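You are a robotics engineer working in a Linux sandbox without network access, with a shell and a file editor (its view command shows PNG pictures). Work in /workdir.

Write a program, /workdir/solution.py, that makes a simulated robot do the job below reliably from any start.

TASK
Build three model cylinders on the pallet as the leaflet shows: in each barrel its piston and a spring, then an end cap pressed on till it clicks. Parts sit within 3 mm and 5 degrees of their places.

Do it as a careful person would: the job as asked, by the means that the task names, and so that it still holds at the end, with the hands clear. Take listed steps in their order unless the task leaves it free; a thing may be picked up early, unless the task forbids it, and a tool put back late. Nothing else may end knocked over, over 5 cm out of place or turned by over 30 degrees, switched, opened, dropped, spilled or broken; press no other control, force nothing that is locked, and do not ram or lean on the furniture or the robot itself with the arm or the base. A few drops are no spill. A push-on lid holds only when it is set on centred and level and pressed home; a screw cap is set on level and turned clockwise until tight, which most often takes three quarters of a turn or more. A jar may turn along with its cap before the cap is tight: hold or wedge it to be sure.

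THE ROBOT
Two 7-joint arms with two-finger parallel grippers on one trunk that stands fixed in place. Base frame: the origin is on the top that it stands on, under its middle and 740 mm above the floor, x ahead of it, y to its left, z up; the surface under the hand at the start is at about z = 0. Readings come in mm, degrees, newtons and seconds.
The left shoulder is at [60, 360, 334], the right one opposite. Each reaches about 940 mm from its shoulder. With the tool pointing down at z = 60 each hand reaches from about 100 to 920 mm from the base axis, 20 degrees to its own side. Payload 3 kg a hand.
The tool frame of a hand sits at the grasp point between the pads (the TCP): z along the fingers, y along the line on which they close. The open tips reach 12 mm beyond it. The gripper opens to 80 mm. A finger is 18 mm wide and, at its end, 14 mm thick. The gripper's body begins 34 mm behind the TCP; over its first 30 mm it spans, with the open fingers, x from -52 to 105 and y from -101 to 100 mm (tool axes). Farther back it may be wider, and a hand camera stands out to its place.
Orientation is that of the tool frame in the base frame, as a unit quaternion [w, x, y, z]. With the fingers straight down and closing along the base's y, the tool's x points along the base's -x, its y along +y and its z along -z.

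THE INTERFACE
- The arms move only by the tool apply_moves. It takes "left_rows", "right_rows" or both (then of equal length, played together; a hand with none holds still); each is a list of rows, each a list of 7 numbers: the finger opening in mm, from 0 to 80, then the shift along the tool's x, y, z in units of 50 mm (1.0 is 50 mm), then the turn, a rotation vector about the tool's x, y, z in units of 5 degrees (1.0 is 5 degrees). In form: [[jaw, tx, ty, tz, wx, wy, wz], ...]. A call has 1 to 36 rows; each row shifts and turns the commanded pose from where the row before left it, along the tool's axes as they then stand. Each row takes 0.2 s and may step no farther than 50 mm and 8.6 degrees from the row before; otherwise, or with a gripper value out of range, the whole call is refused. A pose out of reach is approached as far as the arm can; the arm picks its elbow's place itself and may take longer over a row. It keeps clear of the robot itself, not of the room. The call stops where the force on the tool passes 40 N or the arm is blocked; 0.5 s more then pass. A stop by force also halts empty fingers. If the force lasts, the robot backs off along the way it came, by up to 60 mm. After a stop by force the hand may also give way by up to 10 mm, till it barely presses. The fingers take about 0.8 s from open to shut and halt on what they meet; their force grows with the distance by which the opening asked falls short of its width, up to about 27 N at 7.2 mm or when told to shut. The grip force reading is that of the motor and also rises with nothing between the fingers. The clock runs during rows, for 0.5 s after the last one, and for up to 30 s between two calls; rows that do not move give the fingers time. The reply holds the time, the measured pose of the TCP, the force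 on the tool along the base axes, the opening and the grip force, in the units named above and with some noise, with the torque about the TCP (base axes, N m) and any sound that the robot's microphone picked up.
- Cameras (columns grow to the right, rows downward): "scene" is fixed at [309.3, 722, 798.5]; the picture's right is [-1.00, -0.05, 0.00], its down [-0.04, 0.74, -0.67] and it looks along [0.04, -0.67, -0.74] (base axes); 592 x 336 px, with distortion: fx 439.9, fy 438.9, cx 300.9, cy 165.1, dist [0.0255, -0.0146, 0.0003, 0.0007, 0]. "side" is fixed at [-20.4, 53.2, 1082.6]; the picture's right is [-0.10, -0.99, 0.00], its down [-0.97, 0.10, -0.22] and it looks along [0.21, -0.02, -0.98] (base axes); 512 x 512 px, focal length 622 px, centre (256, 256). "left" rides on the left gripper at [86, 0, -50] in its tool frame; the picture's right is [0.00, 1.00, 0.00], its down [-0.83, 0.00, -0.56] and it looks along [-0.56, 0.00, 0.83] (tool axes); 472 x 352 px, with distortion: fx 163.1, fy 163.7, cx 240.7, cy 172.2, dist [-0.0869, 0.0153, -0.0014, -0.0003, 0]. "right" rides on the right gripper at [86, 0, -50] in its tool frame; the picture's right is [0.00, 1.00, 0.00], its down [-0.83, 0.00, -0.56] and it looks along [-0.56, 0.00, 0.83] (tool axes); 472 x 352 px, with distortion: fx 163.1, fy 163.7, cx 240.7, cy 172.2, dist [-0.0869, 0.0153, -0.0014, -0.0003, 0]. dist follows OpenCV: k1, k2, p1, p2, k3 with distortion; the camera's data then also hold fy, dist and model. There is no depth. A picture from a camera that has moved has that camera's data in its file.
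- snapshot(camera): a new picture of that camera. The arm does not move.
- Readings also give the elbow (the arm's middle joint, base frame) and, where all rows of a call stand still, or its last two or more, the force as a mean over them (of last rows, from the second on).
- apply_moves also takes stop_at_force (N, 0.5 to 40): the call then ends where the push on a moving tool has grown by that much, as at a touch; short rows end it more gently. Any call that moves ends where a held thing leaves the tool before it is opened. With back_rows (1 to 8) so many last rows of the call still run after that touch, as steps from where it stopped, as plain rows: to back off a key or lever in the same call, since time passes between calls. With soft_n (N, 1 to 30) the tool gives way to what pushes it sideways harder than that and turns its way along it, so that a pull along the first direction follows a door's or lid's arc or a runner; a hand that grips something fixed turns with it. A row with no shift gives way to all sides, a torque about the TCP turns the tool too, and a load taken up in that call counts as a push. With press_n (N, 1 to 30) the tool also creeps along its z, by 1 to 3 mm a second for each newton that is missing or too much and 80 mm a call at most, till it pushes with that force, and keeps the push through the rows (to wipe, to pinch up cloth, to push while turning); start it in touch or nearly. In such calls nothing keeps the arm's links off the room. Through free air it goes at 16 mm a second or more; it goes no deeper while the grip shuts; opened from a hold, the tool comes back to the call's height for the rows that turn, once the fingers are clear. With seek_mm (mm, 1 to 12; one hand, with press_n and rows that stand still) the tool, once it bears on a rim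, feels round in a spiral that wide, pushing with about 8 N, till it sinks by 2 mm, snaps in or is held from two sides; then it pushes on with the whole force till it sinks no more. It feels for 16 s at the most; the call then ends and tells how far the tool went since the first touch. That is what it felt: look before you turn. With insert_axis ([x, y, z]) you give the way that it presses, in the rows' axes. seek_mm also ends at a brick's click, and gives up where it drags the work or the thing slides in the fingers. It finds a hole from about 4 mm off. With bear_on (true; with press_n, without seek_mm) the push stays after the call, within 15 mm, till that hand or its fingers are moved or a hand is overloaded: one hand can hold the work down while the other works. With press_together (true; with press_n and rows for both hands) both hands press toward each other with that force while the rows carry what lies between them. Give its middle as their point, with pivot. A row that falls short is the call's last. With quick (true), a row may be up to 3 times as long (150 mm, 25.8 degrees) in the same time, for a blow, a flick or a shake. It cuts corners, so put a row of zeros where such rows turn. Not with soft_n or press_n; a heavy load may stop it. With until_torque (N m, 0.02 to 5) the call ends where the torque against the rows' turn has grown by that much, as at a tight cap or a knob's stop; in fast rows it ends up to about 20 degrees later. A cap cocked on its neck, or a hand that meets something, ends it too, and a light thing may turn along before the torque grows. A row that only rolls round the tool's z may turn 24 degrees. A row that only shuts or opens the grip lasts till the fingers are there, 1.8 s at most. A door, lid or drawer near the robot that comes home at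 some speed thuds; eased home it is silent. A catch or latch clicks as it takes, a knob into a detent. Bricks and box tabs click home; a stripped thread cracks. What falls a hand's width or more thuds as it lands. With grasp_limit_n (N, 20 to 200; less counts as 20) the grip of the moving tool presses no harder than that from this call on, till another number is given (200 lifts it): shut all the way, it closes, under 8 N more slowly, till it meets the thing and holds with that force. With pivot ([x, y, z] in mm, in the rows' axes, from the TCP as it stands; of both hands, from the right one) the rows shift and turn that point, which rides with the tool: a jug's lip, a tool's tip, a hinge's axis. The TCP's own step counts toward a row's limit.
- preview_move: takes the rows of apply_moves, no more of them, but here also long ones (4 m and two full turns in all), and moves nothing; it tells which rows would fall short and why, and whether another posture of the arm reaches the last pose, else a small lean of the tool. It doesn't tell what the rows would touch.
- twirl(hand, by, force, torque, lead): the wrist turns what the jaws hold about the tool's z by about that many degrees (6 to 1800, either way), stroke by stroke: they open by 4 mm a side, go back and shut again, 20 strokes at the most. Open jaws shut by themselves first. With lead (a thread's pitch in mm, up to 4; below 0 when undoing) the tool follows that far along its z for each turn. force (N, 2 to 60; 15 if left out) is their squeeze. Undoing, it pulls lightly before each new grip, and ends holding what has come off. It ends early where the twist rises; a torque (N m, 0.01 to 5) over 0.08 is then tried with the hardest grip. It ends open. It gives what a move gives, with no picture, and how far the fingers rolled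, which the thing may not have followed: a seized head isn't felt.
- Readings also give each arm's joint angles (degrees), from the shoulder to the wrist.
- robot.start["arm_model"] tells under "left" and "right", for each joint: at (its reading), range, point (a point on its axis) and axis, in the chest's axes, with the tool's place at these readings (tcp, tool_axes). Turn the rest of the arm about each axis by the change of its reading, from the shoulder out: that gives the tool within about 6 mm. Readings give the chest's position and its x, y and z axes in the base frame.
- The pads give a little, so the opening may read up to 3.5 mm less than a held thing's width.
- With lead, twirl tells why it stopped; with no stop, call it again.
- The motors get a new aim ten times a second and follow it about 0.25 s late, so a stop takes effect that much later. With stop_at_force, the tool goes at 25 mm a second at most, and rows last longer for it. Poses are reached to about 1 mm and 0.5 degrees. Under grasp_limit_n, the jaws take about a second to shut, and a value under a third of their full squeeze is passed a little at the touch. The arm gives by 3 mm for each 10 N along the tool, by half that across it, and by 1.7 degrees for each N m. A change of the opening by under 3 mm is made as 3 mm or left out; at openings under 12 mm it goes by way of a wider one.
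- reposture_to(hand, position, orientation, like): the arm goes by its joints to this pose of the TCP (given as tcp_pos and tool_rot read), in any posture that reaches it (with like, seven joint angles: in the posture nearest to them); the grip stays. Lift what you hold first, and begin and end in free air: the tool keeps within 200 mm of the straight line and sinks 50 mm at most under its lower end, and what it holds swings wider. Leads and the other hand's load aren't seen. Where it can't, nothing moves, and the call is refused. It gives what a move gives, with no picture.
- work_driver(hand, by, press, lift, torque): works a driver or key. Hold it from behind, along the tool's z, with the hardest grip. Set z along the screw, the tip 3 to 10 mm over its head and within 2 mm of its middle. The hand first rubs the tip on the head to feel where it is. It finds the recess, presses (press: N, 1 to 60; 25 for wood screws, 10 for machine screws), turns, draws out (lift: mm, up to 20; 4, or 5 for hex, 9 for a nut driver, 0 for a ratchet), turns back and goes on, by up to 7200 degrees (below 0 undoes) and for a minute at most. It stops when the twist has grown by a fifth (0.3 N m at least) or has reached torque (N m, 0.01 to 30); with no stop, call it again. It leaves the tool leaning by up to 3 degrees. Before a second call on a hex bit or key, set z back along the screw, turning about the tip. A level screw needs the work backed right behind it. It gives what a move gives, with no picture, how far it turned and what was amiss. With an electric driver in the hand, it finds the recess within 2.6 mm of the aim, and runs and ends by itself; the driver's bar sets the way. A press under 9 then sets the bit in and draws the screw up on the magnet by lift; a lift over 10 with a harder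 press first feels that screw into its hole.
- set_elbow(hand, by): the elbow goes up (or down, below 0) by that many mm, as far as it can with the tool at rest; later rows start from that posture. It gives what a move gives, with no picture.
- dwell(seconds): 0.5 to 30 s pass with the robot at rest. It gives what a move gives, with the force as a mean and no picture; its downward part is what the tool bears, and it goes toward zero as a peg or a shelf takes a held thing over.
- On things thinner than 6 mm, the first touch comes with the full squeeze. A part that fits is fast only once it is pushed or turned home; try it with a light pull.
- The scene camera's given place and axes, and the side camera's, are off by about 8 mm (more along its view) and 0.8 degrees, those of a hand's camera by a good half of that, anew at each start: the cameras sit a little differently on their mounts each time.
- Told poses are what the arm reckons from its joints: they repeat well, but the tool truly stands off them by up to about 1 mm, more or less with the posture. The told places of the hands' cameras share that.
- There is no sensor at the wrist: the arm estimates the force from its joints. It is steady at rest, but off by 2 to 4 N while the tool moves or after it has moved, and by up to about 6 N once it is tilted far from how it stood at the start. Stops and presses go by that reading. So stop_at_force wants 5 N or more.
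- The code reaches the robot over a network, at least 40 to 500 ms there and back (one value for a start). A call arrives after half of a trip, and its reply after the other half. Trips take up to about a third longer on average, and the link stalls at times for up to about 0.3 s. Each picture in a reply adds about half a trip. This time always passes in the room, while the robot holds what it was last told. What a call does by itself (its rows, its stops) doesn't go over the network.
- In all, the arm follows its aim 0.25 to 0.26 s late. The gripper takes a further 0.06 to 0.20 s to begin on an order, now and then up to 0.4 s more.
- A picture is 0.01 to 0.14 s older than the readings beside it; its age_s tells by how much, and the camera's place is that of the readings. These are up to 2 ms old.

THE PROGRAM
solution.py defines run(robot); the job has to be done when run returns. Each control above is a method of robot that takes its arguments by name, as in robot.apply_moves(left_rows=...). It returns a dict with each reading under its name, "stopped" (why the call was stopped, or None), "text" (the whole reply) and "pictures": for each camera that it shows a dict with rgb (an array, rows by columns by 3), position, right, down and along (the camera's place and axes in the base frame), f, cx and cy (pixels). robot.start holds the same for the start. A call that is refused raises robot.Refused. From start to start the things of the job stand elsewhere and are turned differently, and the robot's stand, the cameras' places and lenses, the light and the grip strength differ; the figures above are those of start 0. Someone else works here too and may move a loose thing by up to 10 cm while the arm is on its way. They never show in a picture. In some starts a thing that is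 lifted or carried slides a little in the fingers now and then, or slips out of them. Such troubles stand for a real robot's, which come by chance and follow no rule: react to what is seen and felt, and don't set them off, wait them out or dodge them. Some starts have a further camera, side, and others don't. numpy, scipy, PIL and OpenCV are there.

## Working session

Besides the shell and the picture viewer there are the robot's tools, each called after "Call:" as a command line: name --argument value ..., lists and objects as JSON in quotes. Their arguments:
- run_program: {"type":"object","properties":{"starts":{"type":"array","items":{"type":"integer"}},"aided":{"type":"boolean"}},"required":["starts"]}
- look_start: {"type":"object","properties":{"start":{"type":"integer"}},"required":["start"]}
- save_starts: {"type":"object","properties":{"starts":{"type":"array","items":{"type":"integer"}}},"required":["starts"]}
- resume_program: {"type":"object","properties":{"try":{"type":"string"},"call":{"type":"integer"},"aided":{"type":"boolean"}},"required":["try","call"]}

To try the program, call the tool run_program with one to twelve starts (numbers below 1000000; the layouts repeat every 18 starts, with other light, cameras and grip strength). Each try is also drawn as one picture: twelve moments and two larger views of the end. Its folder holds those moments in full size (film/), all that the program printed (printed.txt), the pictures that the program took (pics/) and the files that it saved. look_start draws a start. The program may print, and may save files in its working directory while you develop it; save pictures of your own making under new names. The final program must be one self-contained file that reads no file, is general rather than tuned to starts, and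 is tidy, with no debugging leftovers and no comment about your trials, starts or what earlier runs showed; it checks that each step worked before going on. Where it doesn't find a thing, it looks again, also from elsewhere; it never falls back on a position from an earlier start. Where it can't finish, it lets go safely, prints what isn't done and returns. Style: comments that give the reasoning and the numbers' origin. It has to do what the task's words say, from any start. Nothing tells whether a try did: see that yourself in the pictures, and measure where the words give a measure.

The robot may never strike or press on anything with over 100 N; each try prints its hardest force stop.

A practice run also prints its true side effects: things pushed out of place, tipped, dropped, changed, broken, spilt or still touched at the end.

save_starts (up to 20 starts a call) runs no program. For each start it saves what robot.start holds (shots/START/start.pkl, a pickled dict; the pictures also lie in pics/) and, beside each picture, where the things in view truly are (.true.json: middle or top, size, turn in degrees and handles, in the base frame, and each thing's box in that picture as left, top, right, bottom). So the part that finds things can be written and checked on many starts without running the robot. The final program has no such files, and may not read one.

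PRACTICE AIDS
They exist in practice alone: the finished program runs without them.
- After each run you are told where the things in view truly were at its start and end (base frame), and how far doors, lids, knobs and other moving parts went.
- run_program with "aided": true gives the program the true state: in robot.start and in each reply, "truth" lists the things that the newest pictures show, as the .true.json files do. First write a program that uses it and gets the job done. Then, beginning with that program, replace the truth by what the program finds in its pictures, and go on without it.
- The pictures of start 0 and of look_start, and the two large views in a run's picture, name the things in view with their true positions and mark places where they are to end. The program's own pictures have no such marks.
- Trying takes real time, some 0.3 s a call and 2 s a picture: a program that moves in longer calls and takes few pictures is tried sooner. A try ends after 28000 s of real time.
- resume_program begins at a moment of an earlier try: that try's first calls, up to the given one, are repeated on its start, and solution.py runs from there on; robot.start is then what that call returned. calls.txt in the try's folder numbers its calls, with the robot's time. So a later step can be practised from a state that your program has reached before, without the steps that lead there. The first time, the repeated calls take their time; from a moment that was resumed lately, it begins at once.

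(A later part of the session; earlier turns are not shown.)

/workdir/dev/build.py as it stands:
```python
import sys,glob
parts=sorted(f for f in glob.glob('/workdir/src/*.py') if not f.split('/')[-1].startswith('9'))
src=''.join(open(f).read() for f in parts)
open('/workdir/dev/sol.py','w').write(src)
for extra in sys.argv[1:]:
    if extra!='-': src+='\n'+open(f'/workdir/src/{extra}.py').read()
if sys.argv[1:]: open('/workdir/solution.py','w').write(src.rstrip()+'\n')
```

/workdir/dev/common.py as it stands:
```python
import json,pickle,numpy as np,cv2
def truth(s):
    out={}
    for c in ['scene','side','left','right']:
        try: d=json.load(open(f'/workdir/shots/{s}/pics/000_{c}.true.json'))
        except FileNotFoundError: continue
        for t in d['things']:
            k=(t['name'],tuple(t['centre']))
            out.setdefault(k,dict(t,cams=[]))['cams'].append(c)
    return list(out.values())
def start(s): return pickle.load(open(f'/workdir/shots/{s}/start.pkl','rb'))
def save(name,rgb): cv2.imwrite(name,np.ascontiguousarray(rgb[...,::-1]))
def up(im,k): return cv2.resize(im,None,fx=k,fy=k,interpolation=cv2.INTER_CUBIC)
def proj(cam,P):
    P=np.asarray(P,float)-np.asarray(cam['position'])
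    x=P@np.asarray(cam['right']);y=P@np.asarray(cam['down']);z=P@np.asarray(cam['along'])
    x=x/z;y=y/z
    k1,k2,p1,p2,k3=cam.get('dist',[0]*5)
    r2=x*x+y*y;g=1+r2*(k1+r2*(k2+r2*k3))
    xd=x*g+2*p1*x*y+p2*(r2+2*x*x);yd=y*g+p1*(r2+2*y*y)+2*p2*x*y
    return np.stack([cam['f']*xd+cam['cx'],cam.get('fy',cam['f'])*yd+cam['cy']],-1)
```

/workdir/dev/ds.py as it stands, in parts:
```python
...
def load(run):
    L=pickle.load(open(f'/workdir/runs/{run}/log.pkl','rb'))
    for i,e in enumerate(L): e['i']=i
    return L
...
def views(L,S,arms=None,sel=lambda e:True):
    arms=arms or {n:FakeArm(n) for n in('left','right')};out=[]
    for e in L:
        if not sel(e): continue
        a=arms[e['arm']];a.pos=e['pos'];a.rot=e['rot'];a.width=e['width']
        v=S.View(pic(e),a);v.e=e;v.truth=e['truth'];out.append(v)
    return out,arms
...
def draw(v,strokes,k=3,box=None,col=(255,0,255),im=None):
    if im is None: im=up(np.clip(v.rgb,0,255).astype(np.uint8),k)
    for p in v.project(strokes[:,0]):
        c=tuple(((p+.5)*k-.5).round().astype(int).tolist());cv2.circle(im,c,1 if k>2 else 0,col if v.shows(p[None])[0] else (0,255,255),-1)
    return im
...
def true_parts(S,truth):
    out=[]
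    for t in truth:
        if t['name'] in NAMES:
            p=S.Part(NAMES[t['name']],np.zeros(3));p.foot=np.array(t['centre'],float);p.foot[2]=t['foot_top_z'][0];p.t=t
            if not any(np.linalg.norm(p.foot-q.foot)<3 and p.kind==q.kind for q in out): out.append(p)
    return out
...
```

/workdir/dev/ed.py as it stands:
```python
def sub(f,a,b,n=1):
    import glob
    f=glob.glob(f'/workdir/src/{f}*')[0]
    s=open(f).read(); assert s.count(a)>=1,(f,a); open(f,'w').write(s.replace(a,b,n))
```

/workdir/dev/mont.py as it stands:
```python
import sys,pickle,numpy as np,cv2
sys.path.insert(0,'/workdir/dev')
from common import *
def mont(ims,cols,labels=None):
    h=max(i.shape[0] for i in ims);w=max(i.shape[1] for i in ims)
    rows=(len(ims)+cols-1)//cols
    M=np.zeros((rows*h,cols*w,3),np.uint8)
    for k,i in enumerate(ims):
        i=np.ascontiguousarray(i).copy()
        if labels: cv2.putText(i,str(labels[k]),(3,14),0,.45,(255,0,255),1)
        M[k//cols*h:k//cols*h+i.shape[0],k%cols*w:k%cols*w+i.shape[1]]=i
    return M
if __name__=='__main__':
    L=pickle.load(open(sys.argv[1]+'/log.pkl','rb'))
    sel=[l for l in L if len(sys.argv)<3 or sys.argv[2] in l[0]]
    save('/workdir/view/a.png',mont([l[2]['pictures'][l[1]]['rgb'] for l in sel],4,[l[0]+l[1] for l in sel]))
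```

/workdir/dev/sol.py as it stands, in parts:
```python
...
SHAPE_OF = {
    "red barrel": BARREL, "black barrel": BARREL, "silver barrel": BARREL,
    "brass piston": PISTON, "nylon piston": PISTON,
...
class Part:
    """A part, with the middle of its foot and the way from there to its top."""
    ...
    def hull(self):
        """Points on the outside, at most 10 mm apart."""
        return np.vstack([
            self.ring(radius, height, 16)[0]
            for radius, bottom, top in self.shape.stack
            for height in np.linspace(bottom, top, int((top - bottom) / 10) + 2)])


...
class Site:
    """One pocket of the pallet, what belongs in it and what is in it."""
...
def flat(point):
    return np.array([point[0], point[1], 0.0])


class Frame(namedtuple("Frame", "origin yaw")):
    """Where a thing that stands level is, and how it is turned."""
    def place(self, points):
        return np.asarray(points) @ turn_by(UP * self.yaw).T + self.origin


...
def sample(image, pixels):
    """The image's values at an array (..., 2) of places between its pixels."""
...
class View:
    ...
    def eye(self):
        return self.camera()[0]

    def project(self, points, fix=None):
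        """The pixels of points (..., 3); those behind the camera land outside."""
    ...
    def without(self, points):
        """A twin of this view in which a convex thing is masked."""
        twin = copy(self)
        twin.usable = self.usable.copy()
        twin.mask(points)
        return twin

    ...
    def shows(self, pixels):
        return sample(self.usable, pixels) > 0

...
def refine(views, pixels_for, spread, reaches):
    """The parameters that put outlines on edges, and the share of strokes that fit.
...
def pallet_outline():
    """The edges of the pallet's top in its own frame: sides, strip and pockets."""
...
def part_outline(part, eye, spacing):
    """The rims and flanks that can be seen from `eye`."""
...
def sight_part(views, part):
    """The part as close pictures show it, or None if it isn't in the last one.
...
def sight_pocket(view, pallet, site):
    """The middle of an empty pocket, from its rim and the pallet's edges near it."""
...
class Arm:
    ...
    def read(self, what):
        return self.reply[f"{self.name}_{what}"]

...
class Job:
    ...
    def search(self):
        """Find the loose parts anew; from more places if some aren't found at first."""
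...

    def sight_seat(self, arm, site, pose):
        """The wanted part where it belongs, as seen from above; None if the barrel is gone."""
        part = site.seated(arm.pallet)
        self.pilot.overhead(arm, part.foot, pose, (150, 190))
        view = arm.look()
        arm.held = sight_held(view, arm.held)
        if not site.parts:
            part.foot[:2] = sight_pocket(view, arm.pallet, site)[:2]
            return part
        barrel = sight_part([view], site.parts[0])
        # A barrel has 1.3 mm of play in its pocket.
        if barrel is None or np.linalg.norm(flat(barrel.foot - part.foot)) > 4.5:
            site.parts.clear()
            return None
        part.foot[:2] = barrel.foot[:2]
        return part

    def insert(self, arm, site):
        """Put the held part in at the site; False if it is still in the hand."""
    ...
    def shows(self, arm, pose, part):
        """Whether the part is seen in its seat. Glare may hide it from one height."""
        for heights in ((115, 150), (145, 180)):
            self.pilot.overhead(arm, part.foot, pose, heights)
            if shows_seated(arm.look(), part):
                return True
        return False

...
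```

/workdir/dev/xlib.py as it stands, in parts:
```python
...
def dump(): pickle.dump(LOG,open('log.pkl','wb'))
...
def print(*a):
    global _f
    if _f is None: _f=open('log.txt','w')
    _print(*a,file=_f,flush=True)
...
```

Call:
run_program --starts '[56,57,58,59,60,61,71]' --aided true

```text
start 56: the program ran to its end; ended at 1001 s after 905 calls; force stops 0; side effects: none; picture: runs/026_start56/film.png
truly, at the start (base frame, mm): red cylinder barrel middle [423.0, 102.0, 16.0], turned 68.0 degrees; brass rod piston middle [364.0, 264.0, 22.0], turned 39.0 degrees; return spring middle [286.0, 177.0, 9.0], turned 81.0 degrees; black cylinder barrel middle [321.0, -223.0, 16.0], turned -10.0 degrees; nylon rod piston middle [143.0, -246.0, 22.0], turned -101.0 degrees; return spring middle [234.0, 295.0, 9.0], turned -6.0 degrees; silver cylinder barrel middle [254.0, -251.0, 16.0], turned 66.0 degrees; brass rod piston middle [381.0, -122.0, 22.0], turned -153.0 degrees; return spring middle [468.0, -185.0, 9.0], turned -54.0 degrees; cylinder end cap middle [140.0, 196.0, 6.0], turned 149.0 degrees; cylinder end cap middle [174.0, 377.0, 6.0], turned 77.0 degrees; cylinder end cap middle [271.0, -126.0, 6.0], turned -140.0 degrees; leaflet middle [602.0, 86.0, 133.0], turned -102.0 degrees; build pallet middle [290.0, 30.0, 30.0], turned -90.0 degrees
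truly, at the end (base frame, mm): red cylinder barrel middle [260.0, 84.0, 63.0], turned 84.0 degrees; brass rod piston middle [320.0, -22.0, 73.0], turned 14.0 degrees; return spring middle [319.0, -22.0, 68.0], turned -149.0 degrees; black cylinder barrel middle [261.0, -24.0, 63.0], turned -37.0 degrees; nylon rod piston middle [261.0, -24.0, 73.0], turned -49.0 degrees; return spring middle [261.0, -24.0, 68.0], turned -6.0 degrees; silver cylinder barrel middle [319.0, -22.0, 63.0], turned 71.0 degrees; brass rod piston middle [260.0, 84.0, 73.0], turned -172.0 degrees; return spring middle [260.0, 83.0, 68.0], turned -38.0 degrees; cylinder end cap middle [260.0, 84.0, 83.0], turned 117.0 degrees; cylinder end cap middle [319.0, -22.0, 83.0], turned 74.0 degrees; cylinder end cap middle [261.0, -24.0, 83.0], turned 78.0 degrees

start 57: the program ran to its end; ended at 904 s after 637 calls; force stops 0; side effects: none; picture: runs/026_start57/film.png
truly, at the start (base frame, mm): red cylinder barrel middle [303.0, 184.0, 16.0], turned 4.0 degrees; brass rod piston middle [417.0, -13.0, 22.0], turned -179.0 degrees; return spring middle [303.0, 312.0, 9.0], turned -119.0 degrees; black cylinder barrel middle [395.0, -85.0, 16.0], turned 126.0 degrees; nylon rod piston middle [94.0, 50.0, 22.0], turned 42.0 degrees; return spring middle [295.0, 263.0, 9.0], turned 49.0 degrees; silver cylinder barrel middle [269.0, -202.0, 16.0], turned 134.0 degrees; brass rod piston middle [300.0, -140.0, 22.0], turned -51.0 degrees; return spring middle [500.0, -227.0, 9.0], turned -124.0 degrees; cylinder end cap middle [422.0, 203.0, 6.0], turned -79.0 degrees; cylinder end cap middle [463.0, 352.0, 6.0], turned -74.0 degrees; cylinder end cap middle [362.0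, -274.0, 6.0], turned -72.0 degrees; leaflet middle [598.0, 93.0, 133.0], turned -85.0 degrees; build pallet middle [290.0, 30.0, 30.0], turned -90.0 degrees
truly, at the end (base frame, mm): red cylinder barrel middle [262.0, 83.0, 63.0], turned -10.0 degrees; brass rod piston middle [262.0, 83.0, 73.0], turned 167.0 degrees; return spring middle [319.0, -24.0, 68.0], turned -138.0 degrees; black cylinder barrel middle [262.0, -23.0, 63.0], turned 172.0 degrees; nylon rod piston middle [262.0, -23.0, 73.0], turned 107.0 degrees; return spring middle [263.0, -24.0, 68.0], turned 44.0 degrees; silver cylinder barrel middle [319.0, -23.0, 63.0], turned 150.0 degrees; brass rod piston middle [319.0, -23.0, 73.0], turned -46.0 degrees; return spring middle [262.0, 82.0, 68.0], turned -88.0 degrees; cylinder end cap middle [262.0, 83.0, 83.0], turned -103.0 degrees; cylinder end cap middle [262.0, -23.0, 83.0], turned -94.0 degrees; cylinder end cap middle [319.0, -23.0, 83.0], turned -50.0 degrees

start 58: the program ran to its end; ended at 783 s after 606 calls; force stops 0; side effects: none; picture: runs/026_start58/film.png
truly, at the start (base frame, mm): red cylinder barrel middle [268.0, 186.0, 16.0], turned -2.0 degrees; brass rod piston middle [414.0, 223.0, 22.0], turned -113.0 degrees; return spring middle [211.0, 151.0, 9.0], turned -17.0 degrees; black cylinder barrel middle [365.0, -239.0, 16.0], turned 98.0 degrees; nylon rod piston middle [198.0, -257.0, 22.0], turned -67.0 degrees; return spring middle [208.0, 318.0, 9.0], turned -68.0 degrees; silver cylinder barrel middle [436.0, -274.0, 16.0], turned 70.0 degrees; brass rod piston middle [313.0, -190.0, 22.0], turned 6.0 degrees; return spring middle [369.0, -146.0, 9.0], turned 89.0 degrees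; cylinder end cap middle [404.0, 111.0, 6.0], turned 25.0 degrees; cylinder end cap middle [249.0, 478.0, 6.0], turned -117.0 degrees; cylinder end cap middle [412.0, -34.0, 6.0], turned -112.0 degrees; leaflet middle [573.0, 51.0, 133.0], turned -92.0 degrees; build pallet middle [290.0, 30.0, 30.0], turned -90.0 degrees
truly, at the end (base frame, mm): red cylinder barrel middle [260.0, 84.0, 63.0], turned -28.0 degrees; brass rod piston middle [260.0, 84.0, 73.0], turned -148.0 degrees; return spring middle [262.0, -23.0, 68.0], turned 86.0 degrees; black cylinder barrel middle [262.0, -23.0, 63.0], turned 93.0 degrees; return spring middle [319.0, -22.0, 68.0], turned 170.0 degrees; silver cylinder barrel middle [318.0, -22.0, 63.0], turned 90.0 degrees; brass rod piston middle [319.0, -22.0, 73.0], turned 11.0 degrees; cylinder end cap middle [260.0, 84.0, 83.0], turned 120.0 degrees; cylinder end cap middle [262.0, -23.0, 83.0], turned -166.0 degrees; cylinder end cap middle [318.0, -22.0, 83.0], turned -92.0 degrees

start 59: the program ran to its end; ended at 814 s after 616 calls; force stops 0; side effects: none; picture: runs/026_start59/film.png
truly, at the start (base frame, mm): red cylinder barrel middle [170.0, 167.0, 16.0], turned 34.0 degrees; brass rod piston middle [77.0, 58.0, 22.0], turned -12.0 degrees; return spring middle [344.0, 178.0, 9.0], turned -25.0 degrees; black cylinder barrel middle [464.0, -262.0, 16.0], turned 6.0 degrees; nylon rod piston middle [393.0, -82.0, 22.0], turned -118.0 degrees; return spring middle [282.0, 252.0, 9.0], turned -138.0 degrees; silver cylinder barrel middle [168.0, -111.0, 16.0], turned 5.0 degrees; brass rod piston middle [209.0, -223.0, 22.0], turned -125.0 degrees; return spring middle [161.0, -203.0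, 9.0], turned 69.0 degrees; cylinder end cap middle [201.0, 289.0, 6.0], turned 160.0 degrees; cylinder end cap middle [405.0, 382.0, 6.0], turned 69.0 degrees; cylinder end cap middle [375.0, -178.0, 6.0], turned -120.0 degrees; leaflet middle [550.0, 11.0, 133.0], turned -90.0 degrees; build pallet middle [290.0, 30.0, 30.0], turned -90.0 degrees
truly, at the end (base frame, mm): red cylinder barrel middle [262.0, 83.0, 63.0], turned -1.0 degrees; brass rod piston middle [320.0, -22.0, 73.0], turned -103.0 degrees; return spring middle [319.0, -21.0, 68.0], turned 9.0 degrees; black cylinder barrel middle [260.0, -23.0, 63.0], turned 11.0 degrees; nylon rod piston middle [259.0, -23.0, 73.0], turned -93.0 degrees; return spring middle [262.0, 83.0, 68.0], turned -142.0 degrees; silver cylinder barrel middle [320.0, -23.0, 63.0], turned 40.0 degrees; brass rod piston middle [262.0, 82.0, 73.0], turned -85.0 degrees; return spring middle [260.0, -23.0, 68.0], turned 125.0 degrees; cylinder end cap middle [320.0, -23.0, 83.0], turned 42.0 degrees; cylinder end cap middle [260.0, -23.0, 83.0], turned 39.0 degrees; cylinder end cap middle [262.0, 83.0, 83.0], turned -120.0 degrees

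start 60: the program ran to its end; ended at 748 s after 497 calls; force stops 0; side effects: none; picture: runs/026_start60/film.png
truly, at the start (base frame, mm): red cylinder barrel middle [92.0, 159.0, 16.0], turned -40.0 degrees; brass rod piston middle [349.0, 236.0, 22.0], turned 142.0 degrees; return spring middle [362.0, 92.0, 9.0], turned -61.0 degrees; black cylinder barrel middle [129.0, -106.0, 16.0], turned 43.0 degrees; nylon rod piston middle [316.0, -152.0, 22.0], turned 12.0 degrees; return spring middle [289.0, 296.0, 9.0], turned -51.0 degrees; silver cylinder barrel middle [346.0, 1.0, 16.0], turned -149.0 degrees; brass rod piston middle [40.0, -166.0, 22.0], turned -153.0 degrees; return spring middle [235.0, -206.0, 9.0], turned 165.0 degrees; cylinder end cap middle [352.0, 156.0, 6.0], turned 23.0 degrees; cylinder end cap middle [405.0, 322.0, 6.0], turned 25.0 degrees; cylinder end cap middle [354.0, -245.0, 6.0], turned 70.0 degrees; leaflet middle [542.0, 34.0, 133.0], turned -82.0 degrees
truly, at the end (base frame, mm): red cylinder barrel middle [210.0, 32.0, 63.0], turned -113.0 degrees; brass rod piston middle [268.0, -74.0, 73.0], turned 147.0 degrees; return spring middle [267.0, -75.0, 68.0], turned -97.0 degrees; black cylinder barrel middle [210.0, -74.0, 63.0], turned -173.0 degrees; nylon rod piston middle [210.0, -75.0, 73.0], turned -14.0 degrees; return spring middle [211.0, 31.0, 68.0], turned -59.0 degrees; silver cylinder barrel middle [268.0, -74.0, 63.0], turned 166.0 degrees; brass rod piston middle [210.0, 32.0, 73.0], turned -159.0 degrees; return spring middle [211.0, -76.0, 68.0], turned 171.0 degrees; cylinder end cap middle [210.0, 32.0, 83.0], turned -23.0 degrees; cylinder end cap middle [268.0, -74.0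, 83.0], turned 6.0 degrees; cylinder end cap middle [210.0, -74.0, 83.0], turned 78.0 degrees

start 61: the program ran to its end; ended at 616 s after 536 calls; force stops 0; side effects: none; picture: runs/026_start61/film.png
truly, at the start (base frame, mm): red cylinder barrel middle [409.0, 240.0, 16.0], turned 136.0 degrees; brass rod piston middle [262.0, 223.0, 22.0], turned -61.0 degrees; return spring middle [326.0, 181.0, 9.0], turned 93.0 degrees; black cylinder barrel middle [249.0, -335.0, 16.0], turned 57.0 degrees; nylon rod piston middle [254.0, -264.0, 22.0], turned 115.0 degrees; return spring middle [330.0, 319.0, 9.0], turned 10.0 degrees; silver cylinder barrel middle [186.0, -45.0, 16.0], turned 91.0 degrees; brass rod piston middle [196.0, -112.0, 22.0], turned -116.0 degrees; return spring middle [288.0, -167.0, 9.0], turned -169.0 degrees; cylinder end cap middle [216.0, 297.0, 6.0], turned 137.0 degrees; cylinder end cap middle [211.0, 371.0, 6.0], turned -70.0 degrees; cylinder end cap middle [399.0, -290.0, 6.0], turned -29.0 degrees; leaflet middle [606.0, -29.0, 133.0], turned -75.0 degrees; build pallet middle [290.0, 30.0, 30.0], turned -90.0 degrees
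truly, at the end (base frame, mm): red cylinder barrel middle [260.0, 83.0, 63.0], turned 101.0 degrees; brass rod piston middle [320.0, -22.0, 73.0], turned -80.0 degrees; return spring middle [321.0, -22.0, 68.0], turned 127.0 degrees; black cylinder barrel middle [261.0, -22.0, 63.0], turned 51.0 degrees; nylon rod piston middle [262.0, -22.0, 73.0], turned 120.0 degrees; return spring middle [261.0, 84.0, 68.0], turned 5.0 degrees; silver cylinder barrel middle [319.0, -23.0, 63.0], turned 26.0 degrees; brass rod piston middle [260.0, 82.0, 73.0], turned -91.0 degrees; return spring middle [261.0, -23.0, 68.0], turned -160.0 degrees; cylinder end cap middle [261.0, -22.0, 83.0], turned 37.0 degrees; cylinder end cap middle [319.0, -23.0, 83.0], turned 144.0 degrees; cylinder end cap middle [260.0, 83.0, 83.0], turned -33.0 degrees

start 71: the program ran to its end; ended at 643 s after 522 calls; force stops 0; side effects: none; picture: runs/026_start71/film.png
truly, at the start (base frame, mm): red cylinder barrel middle [389.0, 213.0, 16.0], turned -82.0 degrees; brass rod piston middle [442.0, 225.0, 22.0], turned 9.0 degrees; return spring middle [453.0, 291.0, 9.0], turned -174.0 degrees; black cylinder barrel middle [298.0, -91.0, 16.0], turned -174.0 degrees; nylon rod piston middle [405.0, -181.0, 22.0], turned 110.0 degrees; return spring middle [337.0, 382.0, 9.0], turned 57.0 degrees; silver cylinder barrel middle [359.0, -27.0, 16.0], turned 32.0 degrees; brass rod piston middle [306.0, -151.0, 22.0], turned 54.0 degrees; return spring middle [206.0, 90.0, 9.0], turned 36.0 degrees; cylinder end cap middle [468.0, 451.0, 6.0], turned 42.0 degrees; cylinder end cap middle [283.0, 553.0, 6.0], turned -177.0 degrees; cylinder end cap middle [397.0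, -117.0, 6.0], turned 44.0 degrees; leaflet middle [589.0, 161.0, 133.0], turned -89.0 degrees; build pallet middle [290.0, 130.0, 30.0], turned -90.0 degrees
truly, at the end (base frame, mm): red cylinder barrel middle [262.0, 183.0, 63.0], turned -57.0 degrees; brass rod piston middle [261.0, 183.0, 73.0], turned 34.0 degrees; return spring middle [319.0, 76.0, 68.0], turned 157.0 degrees; black cylinder barrel middle [261.0, 78.0, 63.0], turned -170.0 degrees; nylon rod piston middle [261.0, 78.0, 73.0], turned 135.0 degrees; return spring middle [261.0, 78.0, 68.0], turned 52.0 degrees; silver cylinder barrel middle [320.0, 76.0, 63.0], turned 8.0 degrees; brass rod piston middle [320.0, 76.0, 73.0], turned 65.0 degrees; return spring middle [262.0, 183.0, 68.0], turned -111.0 degrees; cylinder end cap middle [261.0, 78.0, 83.0], turned 20.0 degrees; cylinder end cap middle [320.0, 76.0, 83.0], turned 123.0 degrees; cylinder end cap middle [262.0, 183.0, 83.0], turned 69.0 degrees
truly, parts that move: brown spares box inner wall turns from 90 (shut) to 0 (open) degrees: -0 at the start, -0 to -0 on the way, -0 at the end
```

```bash
cd /workdir; cat > dev/R <<'E'
#!/bin/bash
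for d in /workdir/runs/$1_*; do echo == $(basename $d); head -5 $d/printed.txt; grep -E 'EVENT|STEP (put_down|real|examine)' $d/log.txt | sed 's/stopped in row/STOP/; s/the commanded pose is now the//' | cut -c1-${2:-170}; echo "snaps at release: $(grep 'heard: snap' $d/log.txt | awk '$4==1' | wc -l)"; done
E
chmod +x dev/R; dev/R 026
```

```text
== 026_start56
[302] STEP put_down nylon piston -29.07
[353] STEP examine nylon piston [ 340.  -224.1   22. ] [0. 0. 1.] views 62 9 -> [ 340.9 -224.1   22. ] [0. 0. 1.] 1.21 err [-0.1 -0.1  0. ] tilt 0
[392] EVENT unseen brass piston [363.6 263.5  22. ] err [ 14.6 -73.5  -0. ] tilt 0
[467] STEP examine brass piston [348.8 336.8  22. ] [0. 0. 1.] views 95 7 -> [349.8 336.6  21.9] [0. 0. 1.] 1.42 err [ 0.8 -0.4 -0.1] tilt 0
[540] EVENT STOP 7 (right hand): the held thing left the tool;  ['heard: thud']
[540] EVENT lost spring
[540] EVENT recover
[658] STEP examine spring [257.3 253.4   8.6] [0. 0. 1.] views 133 6 -> [257.8 253.8   8.6] [0. 0. 1.] 0.95 err [ 0.8 -0.2 -0.4] tilt 0
[662] EVENT reposture
[820] STEP put_down cap 52.92
[848] STEP examine cap [373.3 327.6   6. ] [0. 0. 1.] views 166 7 -> [371.2 326.9   5.9] [0. 0. 1.] 1.65 err [ 0.2 -0.1 -0.1] tilt 0
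[871] EVENT missed cap [319.6 -20.5  90.5]
[878] EVENT missed cap [320.4 -20.1  91.6]
[905] STEP real 1559.13 cpu 97.06
snaps at release: 0
== 026_start57
[232] EVENT not seated brass piston 0.53 err [-0.1  0.3  0. ] tilt 0
[235] EVENT not seated brass piston 0.39 err [-0.1  0.3  0. ] tilt 0
[348] STEP put_down nylon piston 53.02
[378] STEP examine nylon piston [406.7 120.7  22. ] [0. 0. 1.] views 94 6 -> [406.7 122.5  22. ] [0. 0. 1.] 1.23 err [-0.3 -0.5 -0. ] tilt 0
[435] EVENT not seated brass piston 0.52 err [-0.3 -0.8  0. ] tilt 0
[637] STEP real 1363.82 cpu 135.47
snaps at release: 0
== 026_start58
[403] EVENT slid spring [ 0.6  0.1 -0.3] [-0.3 -0.  -0.9] err [-0.1 -0.3  0.7] tilt 0
[469] STEP put_down cap 29.15
[496] STEP examine cap [406.7 500.    6. ] [0. 0. 1.] views 98 7 -> [407.8 499.8   6.1] [0. 0. 1.] 1.77 err [-0.2 -0.2  0.1] tilt 0
[548] STEP put_down cap 21.9
[566] STEP examine cap [ 406.7 -120.7    6. ] [0. 0. 1.] views 114 4 -> [ 407.7 -120.7    6. ] [0. 0. 1.] 1.74 err [-0.3 -0.7  0. ] tilt 0
[606] STEP real 1235.49 cpu 93.93
snaps at release: 0
== 026_start59
[254] EVENT unseen nylon piston [393.8 -81.3  22.1] err [ -4.2 -55.3   0.1] tilt 0
[319] STEP examine nylon piston [399.1 -26.8  22. ] [0. 0. 1.] views 78 4 -> [398.6 -26.8  22. ] [0. 0. 1.] 1.16 err [ 0.6 -0.8 -0. ] tilt 0
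[356] STEP put_down brass piston 53.22
[388] STEP examine brass piston [ 373.3 -258.6   22. ] [0. 0. 1.] views 91 7 -> [ 375.  -258.4   22. ] [0. 0. 1.] 1.44 err [ 0.  -0.4 -0. ] tilt 0
[616] STEP real 1286.07 cpu 97.92
snaps at release: 0
== 026_start60
[497] STEP real 1071.68 cpu 51.53
snaps at release: 0
== 026_start61
[504] EVENT missed cap [320.6 -21.4  91.6]
[511] EVENT missed cap [321.3 -20.8  92.4]
[536] STEP real 1026.32 cpu 53.38
snaps at release: 0
== 026_start71
[136] STEP put_down spring 15.29
[160] STEP examine spring [206.7 -17.2   8.5] [0. 0. 1.] views 39 6 -> [208.4 -16.2   8.5] [0. 0. 1.] 0.92 err [ 0.4 -0.2 -0.5] tilt 0
[522] STEP real 1025.54 cpu 66.84
snaps at release: 0
```

```bash
cd /workdir && python3 - <<'E'
import sys; sys.path.insert(0,'dev')
from ed import sub
sub('50','''PECKS = ((0, 0), (1.5, 0), (-1.5, 0), (0, 1.5), (0, -1.5), (3, 0), (-3, 0))''','''PECKS = ((0, 0), (-1.5, 0), (1.5, 0), (0, 1.5), (0, -1.5), (-3, 0), (3, 0))''')
import glob,re
for f in sorted(glob.glob('runs/0[12]*/log.txt')):
    L=open(f).read().split('\n'); r=f.split('/')[1]
    for i,l in enumerate(L):
        if 'EVENT lost' in l and not any('DROPPED' in x for x in L[i-3:i]):
            ap=[x for x in L[max(0,i-60):i] if 'apply' in x]
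            at=re.search(r'apply (\w) (\d+) (\[.*?\])',ap[-1]); row=re.search(r'in row (\d+)',ap[-1])
            pk=[x for x in L[:i] if 'STEP pick' in x][-1:]
            ex=next((x for x in L[i:] if 'STEP examine' in x and '->' in x and 'refuted' not in x or 'STEP pick' in x),'')
            print(r[1:3],r[9:],l.split('lost')[1],at.group(2),row and row.group(1),at.group(3),'from',pk and re.search(r'\[[^\]]*\]',pk[0][6:]).group(0),'->',re.sub(r' +',' ',ex.split('->')[-1])[:48])
E
```

```text
17 18  cap 3 3 [422.1, 274.9, 84.1] from [422.6 274.5   5.9] -> [479] STEP pick cap [425.4 275.4 6. ] left -10 0
17 18  cap 17 10 [417.1, 95.4, 150.1] from [425.4 275.4   6. ] -> [588] STEP pick cap [351.6 331.3 6.1] right 50 0
20 35  brass piston 3 3 [306.6, -152.0, 111.7] from [ 305.8 -151.4   21.8] ->  [ 334.5 -193.1 21.9] [0. 0. 1.] 1.48 err [ 0.5 
21 35  cap 17 12 [377.8, 125.9, 149.3] from [ 396.4 -116.5    6. ] ->  [392. 82.4 5.9] [0. 0. 1.] 1.69 err [-0. -0.6 -
22 37  cap 9 6 [308.5, 181.3, 149.6] from [376.8 153.3   6.1] ->  [343.9 171.7 6. ] [0. 0. 1.] 1.82 err [-0.1 -0.
22 40  brass piston 3 3 [313.0, -190.3, 112.7] from [ 312.8 -189.8   21.9] ->  [ 317.5 -193.7 21.9] [0. 0. 1.] 1.36 err [ 0.5 
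23 43  brass piston 32 26 [383.8, -136.3, 151.1] from [377.8 -37.5   9.3] ->  [ 500. -224.9 9.4] [ 0.3 -0.9 -0.2] 0.84 err [-
23 45  red barrel 4 4 [343.6, 231.1, 138.3] from [417.5 179.3  16.1] ->  [405.2 256.4 16.2] [-0. -0. 1.] 1.53 err [ 0.2 
23 45  red barrel 3 3 [405.8, 258.2, 95.7] from [405.2 256.4  16.2] ->  [457.1 245.3 17.8] [-1. 0.2 0. ] 1.36 err [ 0.1
23 45  black barrel 13 7 [316.0, 31.3, 151.0] from [299.9 -44.3  16.1] ->  [311.3 -10.4 16.1] [-0. -0. 1.] 1.55 err [ 0.3 
23 45  brass piston 3 3 [361.6, 330.1, 111.9] from [360.9 329.4  22. ] ->  [386. 300.5 9.2] [ 0.7 -0.7 -0.2] 0.97 err [ 0.
23 45  brass piston 3 3 [441.1, 365.2, 81.4] from [440.1 392.5   9.2] ->  [425.7 343.6 9.3] [-0.3 -0.9 -0.2] 0.72 err [ 0
23 45  brass piston 4 3 [326.9, 71.4, 146.5] from [ 328.7 -220.4   22. ] ->  [401. 87.7 9.3] [ 0.6 0.8 -0.2] 1.0 err [1. 0.7
23 53  spring 13 13 [321.6, 243.9, 150.4] from [204.5 -16.3   8.5] ->  [268.7 389.1 8.6] [0. 0. 1.] 1.02 err [ 0.7 0.1
23 53  cap 17 12 [371.0, 140.7, 150.7] from [ 396.8 -116.7    5.7] ->  [386.1 99.2 5.9] [0. 0. 1.] 1.75 err [ 0.1 0.2 
24 49  cap 13 11 [393.0, -138.3, 150.7] from [ 372.9 -328.3    6. ] ->  [ 395.3 -179.4 5.9] [0. 0. 1.] 1.78 err [-0.7 -
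24 50  black barrel 17 16 [178.7, 53.4, 150.6] from [  94.8 -224.2   16. ] ->  [194.8 54.8 16. ] [-0. -0. 1.] 1.5 err [-1.2 -1
24 50  brass piston 20 11 [396.2, 63.4, 150.0] from [396.4  95.1  21.8] ->  [433.3 91.7 9.2] [ 0.8 0.5 -0.2] 1.14 err [-0.7
24 50  spring 13 7 [187.7, 174.1, 150.7] from [101.2 182.5   8.5] ->  [150.9 181.3 8.5] [0. 0. 1.] 0.98 err [-0.1 -0.
24 51  spring 3 3 [237.7, 417.7, 85.9] from [219.6 425.7   8.5] ->  [238.3 418. 8.5] [-1. -0.2 0. ] 0.57 err [ 0.3 
24 51  cap 16 14 [388.4, -148.0, 149.9] from [ 280.7 -450.8    6. ] ->  [ 378.7 -196.5 5.9] [0. 0. 1.] 1.73 err [ 0.7 0
24 52  cap 3 3 [147.4, 196.3, 84.9] from [150.  214.5   6.1] ->  [146.8 195. 6.2] [0. 0. 1.] 1.48 err [-0.2 -0. 
26 56  spring 13 7 [283.4, 194.6, 149.8] from [233.5 295.6   8.6] ->  [257.8 253.8 8.6] [0. 0. 1.] 0.95 err [ 0.8 -0.
```

```bash
cd /workdir && cat > dev/t_leaf2.py <<'E'
import sys,glob,re; sys.path.insert(0,'/workdir/dev')
from ds import *
import sol as S
done={}
for f in sorted(glob.glob('/workdir/runs/02[2-6]*/log.txt'))[::-1]:
    r=f.split('/')[-2]; s=int(r.split('start')[1])
    m=re.findall(r'STEP leaflet \(array\(\[(.*?)\]\), (.*?)\)',open(f).read())
    if s%18 in done or not m: continue
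    fr=S.Frame(np.array(m[-1][0].split(','),float),float(m[-1][1])); L=load(r)
    u,w=np.meshgrid(np.linspace(210,-210,420),np.linspace(0.80,0.42,110))
    P=fr.place(w[...,None]*S.LEAFLET_RIDGE+np.stack([0*u+3,u,0*u],-1))
    best=None
    for e in L[:45]:
        (v,),_=views([e],S); v.arm.lens_fix=e['fix']
        px=v.project(P[::10,::20]); ok=v.shows(px)
        sc=ok.mean()**8*np.abs(np.linalg.det(np.stack([np.diff(px,axis=0)[:,:-1],np.diff(px,axis=1)[:-1]],-1))).mean()
        if best is None or sc>best[0]: best=(sc,v)
    v=best[1]; done[s%18]=(s,np.clip(S.sample(v.rgb,v.project(P)),0,255).astype(np.uint8))
save('/workdir/view/a.png',mont([done[k][1] for k in sorted(done)],3,[str(done[k][0]) for k in sorted(done)]))
print(sorted(done))
E
python3 dev/t_leaf2.py
```

```text
[0, 1, 2, 3, 4, 5, 6, 7, 8, 9, 10, 11, 12, 13, 14, 15, 16, 17]
```

View /workdir/view/a.png

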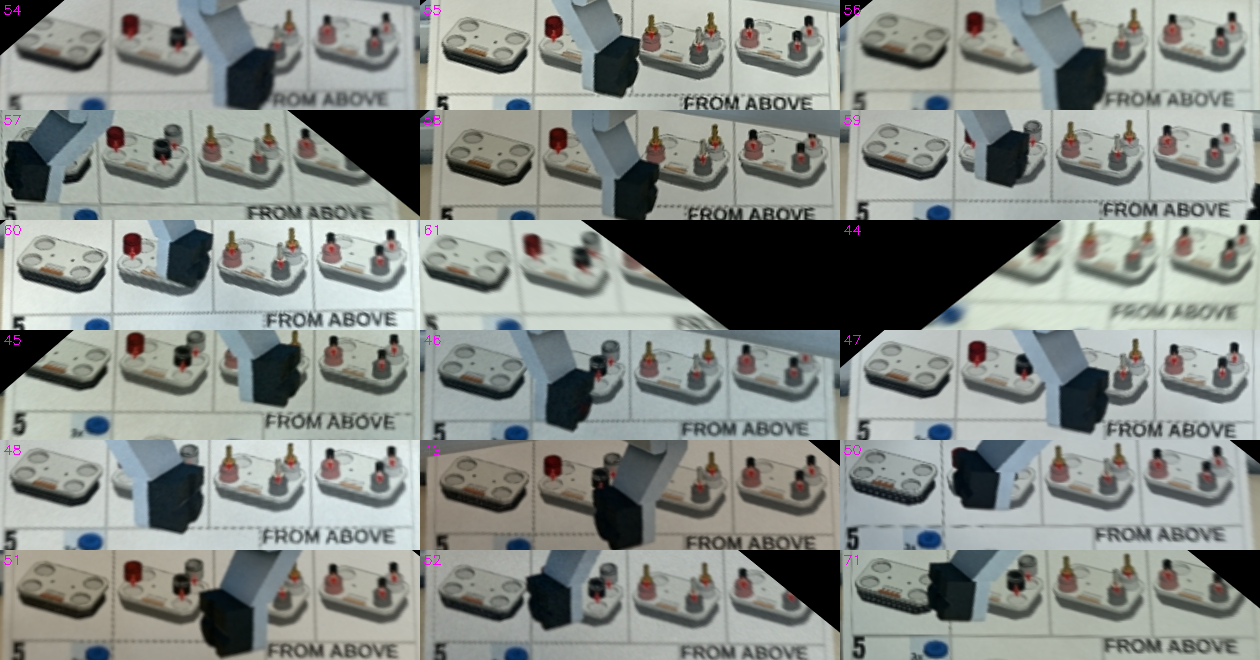

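```bash
cd /workdir && python3 dev/build.py && awk 'length>100{print FILENAME":"FNR": "length}' src/[0-5]*.py; python3 - <<'E'
import ast,re,collections
src=open('dev/sol.py').read(); t=ast.parse(src)
names=collections.Counter(re.findall(r'[A-Za-z_]\w*',re.sub(r'#.*','',src)))
defs=[]
for n in ast.walk(t):
    if isinstance(n,(ast.FunctionDef,ast.ClassDef)): defs.append(n.name)
    if isinstance(n,ast.Assign):
        for x in n.targets:
            for y in ast.walk(x):
                if isinstance(y,ast.Name): defs.append(y.id)
                if isinstance(y,ast.Attribute): defs.append(y.attr)
    if isinstance(n,(ast.Import,ast.ImportFrom)): defs+= [a.asname or a.name for a in n.names]
print([d for d in set(defs) if names[d]<2])
for n in ast.walk(t):
    if isinstance(n,ast.FunctionDef):
        used={y.id for y in ast.walk(n) if isinstance(y,ast.Name) and isinstance(y.ctx,ast.Load)}
        st={y.id for y in ast.walk(n) if isinstance(y,ast.Name) and isinstance(y.ctx,ast.Store)}|{a.arg for a in n.args.args}
        u=st-used-{'_','self'}
        if u: print(n.name,u)
print(len(src.split('\n')))
E
```

```text
src/20_vision.py:625: 102
src/20_vision.py:678: 101
src/45_pilot.py:301: 101
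src/45_pilot.py:302: 102
['run']
2164
```

```bash
cd /workdir && ls runs/026_start60; cat > dev/t_off.py <<'E'
import sys,glob,re; sys.path.insert(0,'/workdir/dev')
from ds import *
out={}
for f in sorted(glob.glob('/workdir/runs/%s*/log.pkl'%sys.argv[1])):
    r=f.split('/')[-2]; L=load(r)
    if len(L)<60: continue
    P=[t['centre'] for e in L for t in e['truth'] or [] if 'pallet' in t['name']]
    p0,p1=np.array(P[0][:2]),np.array(P[-1][:2])
    row=[]
    for off in ((-29,53),(-29,-53),(29,-53)):
        c=p0+off; last={}
        for e in L:
            for t in e['truth'] or []:
                k=t['name'].split()[-1]
                if k in('barrel','piston','spring','cap') and np.linalg.norm(t['centre'][:2]-c)<6 and t['centre'][2]<86: last[k]=(np.array(t['centre'][:2])-c,t['tilt'])
        for k,(d,tl) in last.items():
            out.setdefault(k,[]).append((np.linalg.norm(d),np.linalg.norm(d-last['barrel'][0]),min(tl,180-tl)))
            if np.linalg.norm(d)>2.7: row.append((k,d.tolist(),last['barrel'][0].tolist()))
    if row or (p1!=p0).any(): print(r,p1-p0,row)
for k,v in out.items():
    v=np.array(v); print(k,len(v),'pocket',np.percentile(v[:,0],[50,90,97,100]),'barrel',np.percentile(v[:,1],[50,90,97,100]),'tilt',v[:,2].max())
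print(L[-1]['truth'][0])
E
python3 dev/t_off.py '02[1-6]'
```

```text
calls.txt
film
film.png
log.pkl
log.txt
pics
printed.txt
solution.py
021_start26 [ 0. -1.] []
021_start35 [0. 0.] [('spring', [3.0, 1.0], [1.0, 0.0])]
023_start43 [0. 1.] []
023_start53 [0. 0.] [('spring', [2.0, 2.0], [1.0, 1.0])]
024_start50 [-1.  0.] [('spring', [-3.0, -1.0], [-1.0, -1.0])]
024_start52 [-1.  1.] [('spring', [-2.0, 2.0], [-2.0, 1.0]), ('cap', [-2.0, 2.0], [-2.0, 1.0]), ('spring', [-3.0, 2.0], [-2.0, 1.0])]
026_start60 [0. 0.] [('spring', [0.0, -3.0], [0.0, -1.0])]
barrel 98 pocket [1.   1.41 2.02 2.24] barrel [0. 0. 0. 0.] tilt 0.0
piston 96 pocket [1.41 2.   2.24 2.24] barrel [0.   1.   1.   1.41] tilt 0.0
spring 94 pocket [1.41 2.24 3.03 3.61] barrel [1.   1.41 2.   2.24] tilt 0.0
cap 94 pocket [1.   1.41 2.24 2.83] barrel [0.   1.   1.   1.41] tilt 0.0
{'name': 'red cylinder barrel', 'centre': [262.0, 183.0, 63.0], 'size': [36.0, 36.0, 32.0], 'yaw': -57.0, 'tilt': 0, 'foot_top_z': [47.0, 79.0]}
```

```bash
cd /workdir && cat > dev/t_off2.py <<'E'
import sys,glob,re; sys.path.insert(0,'/workdir/dev')
from ds import *
import sol as S
rows=[]
def vec(s): return np.array(s.replace(',',' ').split(),float)
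for f in sorted(glob.glob('/workdir/runs/%s*/log.txt'%sys.argv[1])):
    r=f.split('/')[-2]; L=load(r); T=open(f).read().split('\n')
    cams=[vec(m) for m in re.findall(r'STEP camera \d+ \[.*?\] \[(.*?)\]',open(f).read())]
    for i,l in enumerate(T):
        m=re.search(r'lowered (.*?) \[(.*?)\]',l)
        if not m: continue
        kind,at=m.group(1),vec(m.group(2))
        j=max(k for k in range(i) if 'sight_seat' in T[k]); e0=L[int(T[j].split()[2])]
        if any('missed' in x for x in T[j:i]): continue
        k=next((k for k in range(i,len(T)) if 'look' in T[k]),None)
        if k is None: continue
        e1=L[int(T[k].split()[2])]
        if e1['tag']!='shows': continue
        pal=[t['centre'] for t in e1['truth'] if 'pallet' in t['name']]
        if not pal: continue
        (v,),_=views([e1],S); v.arm.lens_fix=e1['fix']
        site=S.Site(e0['site'][0],()); fr=S.Frame(S.flat(pal[0]),0.)
        pocket=S.sight_pocket(v,fr,site)
        nom=fr.place([*site.offset,0])
        b=S.sight_part([v],S.Part('cap' if kind=='cap' else 'silver barrel',pocket+S.UP*(78 if kind=='cap' else 47)))
        def true(e,name):
            c=[np.array(t['centre']) for t in e['truth'] if t['name'].endswith(name) and np.linalg.norm(t['centre'][:2]-nom[:2])<6 and t['centre'][2]<86]
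            return c[0][:2]-nom[:2] if c else np.full(2,np.nan)
        aim=[vec(re.search(r'\[([^\]]*)\] moved',x).group(1)) for x in T[j:j+4] if ' sight ' in x]
        R=e0['rot']; ax=np.array([-R[:2,0]/np.linalg.norm(R[:2,0]),R[:2,1]])
        rows.append(dict(r=r,kind=kind.split()[-1],arm=e0['arm'],ax=ax,ctrl=(at-aim[0])[:2] if aim else np.full(2,np.nan),at=at[:2]-nom[:2],
            part=true(e1,kind.split()[-1]),b0=true(e0,'barrel'),b1=true(e1,'barrel'),bend=true([e for e in L if not np.isnan(true(e,'barrel')[0])][-1],'barrel'),
            pocket=(pocket-nom)[:2],c=(b.foot-pocket)[:2] if b else np.full(2,np.nan),aim=aim[0][:2]-nom[:2] if aim else np.full(2,np.nan)))
pickle.dump(rows,open('/workdir/dev/off.pkl','wb'))
def st(name,R,f):
    A=np.array([x['ax']@f(x) for x in R]); print(f'  {name:28s} mean',np.nanmean(A,0),'sd',np.nanstd(A,0),'max',round(np.nanmax(np.linalg.norm(A,axis=1)),1))
for kind in('barrel','piston','spring','cap'):
    R=[x for x in rows if x['kind']==kind]; print(kind,len(R))
    st('true part-pocket',R,lambda x:x['part']); st('seen c - true c',R,lambda x:x['c']-(x['part'] if kind=='cap' else x['b1'])); st('true part - reckoned',R,lambda x:x['part']-x['at']); st('seen c',R,lambda x:x['c'])
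    if kind!='barrel':
        st('control',R,lambda x:x['ctrl']); st('true part-barrel',R,lambda x:x['part']-x['b1']); st('barrel moved',R,lambda x:x['b1']-x['b0']); st('aim - true barrel',R,lambda x:x['aim']-x['b0']);st('barrel moved later',R,lambda x:x['bend']-x['b1'])
E
python3 dev/t_off2.py '02[1-6]' 2>&1 | grep -v Warn
```

```text
barrel 95
  true part-pocket             mean [0.22 0.07] sd [0.53 0.74] max 1.4
  seen c - true c              mean [ 0.01 -0.06] sd [0.42 0.51] max 2.7
  true part - reckoned         mean [-0.21 -0.06] sd [0.66 0.72] max 2.0
  seen c                       mean [0.23 0.02] sd [0.5 0.7] max 2.7
piston 96
  true part-pocket             mean [0.26 0.04] sd [0.86 0.82] max 2.2
  seen c - true c              mean [-0.04 -0.03] sd [0.38 0.4 ] max 1.9
  true part - reckoned         mean [-0.34  0.  ] sd [0.79 0.59] max 3.0
  seen c                       mean [0.12 0.05] sd [0.63 0.67] max 2.0
  control                      mean [0.35 0.04] sd [0.43 0.4 ] max 1.6
  true part-barrel             mean [ 0.1  -0.03] sd [0.48 0.51] max 1.4
  barrel moved                 mean [0.14 0.05] sd [0.53 0.56] max 1.4
  aim - true barrel            mean [ 0.23 -0.02] sd [0.65 0.61] max 1.9
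  barrel moved later           mean [ 0.1  -0.06] sd [0.65 0.54] max 2.2
spring 94
  true part-pocket             mean [ 0.09 -0.04] sd [0.86 0.97] max 2.2
  seen c - true c              mean [-0.1   0.01] sd [0.4  0.46] max 1.8
  true part - reckoned         mean [-0.34 -0.01] sd [0.79 0.77] max 2.5
  seen c                       mean [0.03 0.02] sd [0.68 0.73] max 2.5
  control                      mean [ 0.23 -0.01] sd [0.35 0.36] max 1.1
  true part-barrel             mean [-0.04 -0.05] sd [0.8  0.71] max 2.8
  barrel moved                 mean [-0.02  0.  ] sd [0.1 0.1] max 1.0
  aim - true barrel            mean [ 0.05 -0.03] sd [0.63 0.59] max 1.7
  barrel moved later           mean [ 0.02 -0.09] sd [0.59 0.62] max 2.2
cap 90
  true part-pocket             mean [0.26 0.02] sd [0.67 0.93] max 2.2
  seen c - true c              mean [0.03 0.06] sd [0.37 0.46] max 1.9
  true part - reckoned         mean [-0.12  0.06] sd [0.64 0.65] max 2.0
  seen c                       mean [0.29 0.08] sd [0.7 0.9] max 3.4
  control                      mean [ 0.2  -0.03] sd [0.36 0.34] max 1.1
  true part-barrel             mean [ 0.05 -0.09] sd [0.34 0.44] max 1.4
  barrel moved                 mean [0.1  0.02] sd [0.45 0.49] max 1.4
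  aim - true barrel            mean [ 0.07 -0.1 ] sd [0.61 0.62] max 1.9
  barrel moved later           mean [ 0.14 -0.13] sd [0.44 0.46] max 1.4
```

```bash
cd /workdir && cat > dev/t_off3.py <<'E'
import sys,glob,re,os; sys.path.insert(0,'/workdir/dev')
from ds import *
import sol as S
if not os.path.exists('/workdir/dev/caps.pkl'):
    D=[]
    for f in sorted(glob.glob('/workdir/runs/02[1-6]*/log.pkl')):
        r=f.split('/')[-2]
        D+=[dict(e,r=r) for e in load(r) if e['tag']=='shows' and e['part'][0]=='cap' or e['tag']=='sight_seat' and len(e['site'][1])==3]
    pickle.dump(D,open('/workdir/dev/caps.pkl','wb'))
D=pickle.load(open('/workdir/dev/caps.pkl','rb'))
res=[];ims=[]
for e in D:
    pal=[t for t in e['truth'] if 'pallet' in t['name']]
    if not pal: continue
    (v,),_=views([e],S); v.arm.lens_fix=e['fix']
    fr=S.Frame(S.flat(pal[0]['centre']),0.)
    built=[p for p in true_parts(S,e['truth']) if 40<p.foot[2]<80 and np.linalg.norm(p.foot-fr.origin)<120]
    off=min(S.POCKETS,key=lambda o:np.linalg.norm(fr.place([*o,0])[:2]-v.eye[:2])); nom=fr.place([*off,0])
    top=[p for p in built if np.linalg.norm((p.foot-nom)[:2])<5 and (p.kind=='cap' if e['tag']=='shows' else 'barrel' in p.kind)]
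    if not top: continue
    top=top[0]; true=(top.foot-nom)[:2]
    w=v
    for p in built: w=w.without(S.Part(p.kind,p.foot).hull())
    out=[]
    for reach in (50,80,200):
        outline=S.pallet_outline(); outline=outline[np.linalg.norm(outline[:,0,:2]-off,axis=1)<reach]-[*off,0]
        by,share=S.refine([w],lambda view,by:view.project(S.Frame(nom+[by[0],by[1],by[3]],by[2]).place(outline)),[2,2,0.5,1],(3,2,2))
        seen=S.sight_part([v],S.Part(top.kind,nom+S.UP*(78 if top.kind=='cap' else 47)))
        out.append((seen.foot-nom-S.flat(by))[:2]-true)
    R=e['rot']; ax=np.array([-R[:2,0]/np.linalg.norm(R[:2,0]),R[:2,1]])
    res.append((e['tag'],np.array(out)@ax.T,e['r'],e['i'],v.eye-nom))
    if np.linalg.norm(out[2])>1.0:
        print(e['r'],e['i'],e['tag'],np.array(out).ravel(),v.eye-nom)
        im=draw(w,S.Frame(nom+[by[0],by[1],by[3]],by[2]).place(outline),2); im=draw(v,S.part_outline(seen,v.eye,2),2,col=(255,255,0),im=im); ims.append(im[300:,200:760])
for tag in('shows','sight_seat'):
    A=np.array([r[1] for r in res if r[0]==tag]); print(tag,len(A),'mean',A.mean(0).ravel(),'sd',A.std(0).ravel(),'max',np.linalg.norm(A,axis=2).max(0))
save('/workdir/view/a.png',mont(ims[:4],2,['']*4))
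E
python3 dev/t_off3.py
```

```text
021_start26 94 sight_seat [ 1.12 -0.1   1.17 -0.03  1.22  0.14] [ -5.4    0.38 203.12]
022_start42 225 shows [0.5  0.92 0.52 0.95 0.54 0.99] [ -2.86   6.67 177.24]
023_start43 278 shows [-0.47  0.96 -0.48  0.94 -0.45  0.99] [ -1.48   2.62 164.18]
023_start45 494 shows [0.9  0.28 0.95 0.17 0.95 0.44] [ -1.96  -2.27 169.85]
023_start47 289 sight_seat [ 0.9  -1.12  0.91 -1.12  0.88 -0.79] [  2.94  -0.57 204.98]
023_start47 295 sight_seat [-0.31 -0.63 -0.28 -0.67 -0.49 -1.1 ] [  0.6    3.43 220.13]
shows 94 mean [-0.03  0.06 -0.02  0.05  0.01  0.05] sd [0.39 0.49 0.4  0.49 0.35 0.37] max [3.52 3.52 1.12]
sight_seat 94 mean [-0.07 -0.06 -0.06 -0.06 -0.05 -0.05] sd [0.35 0.41 0.35 0.4  0.35 0.4 ] max [1.44 1.45 1.23]
```

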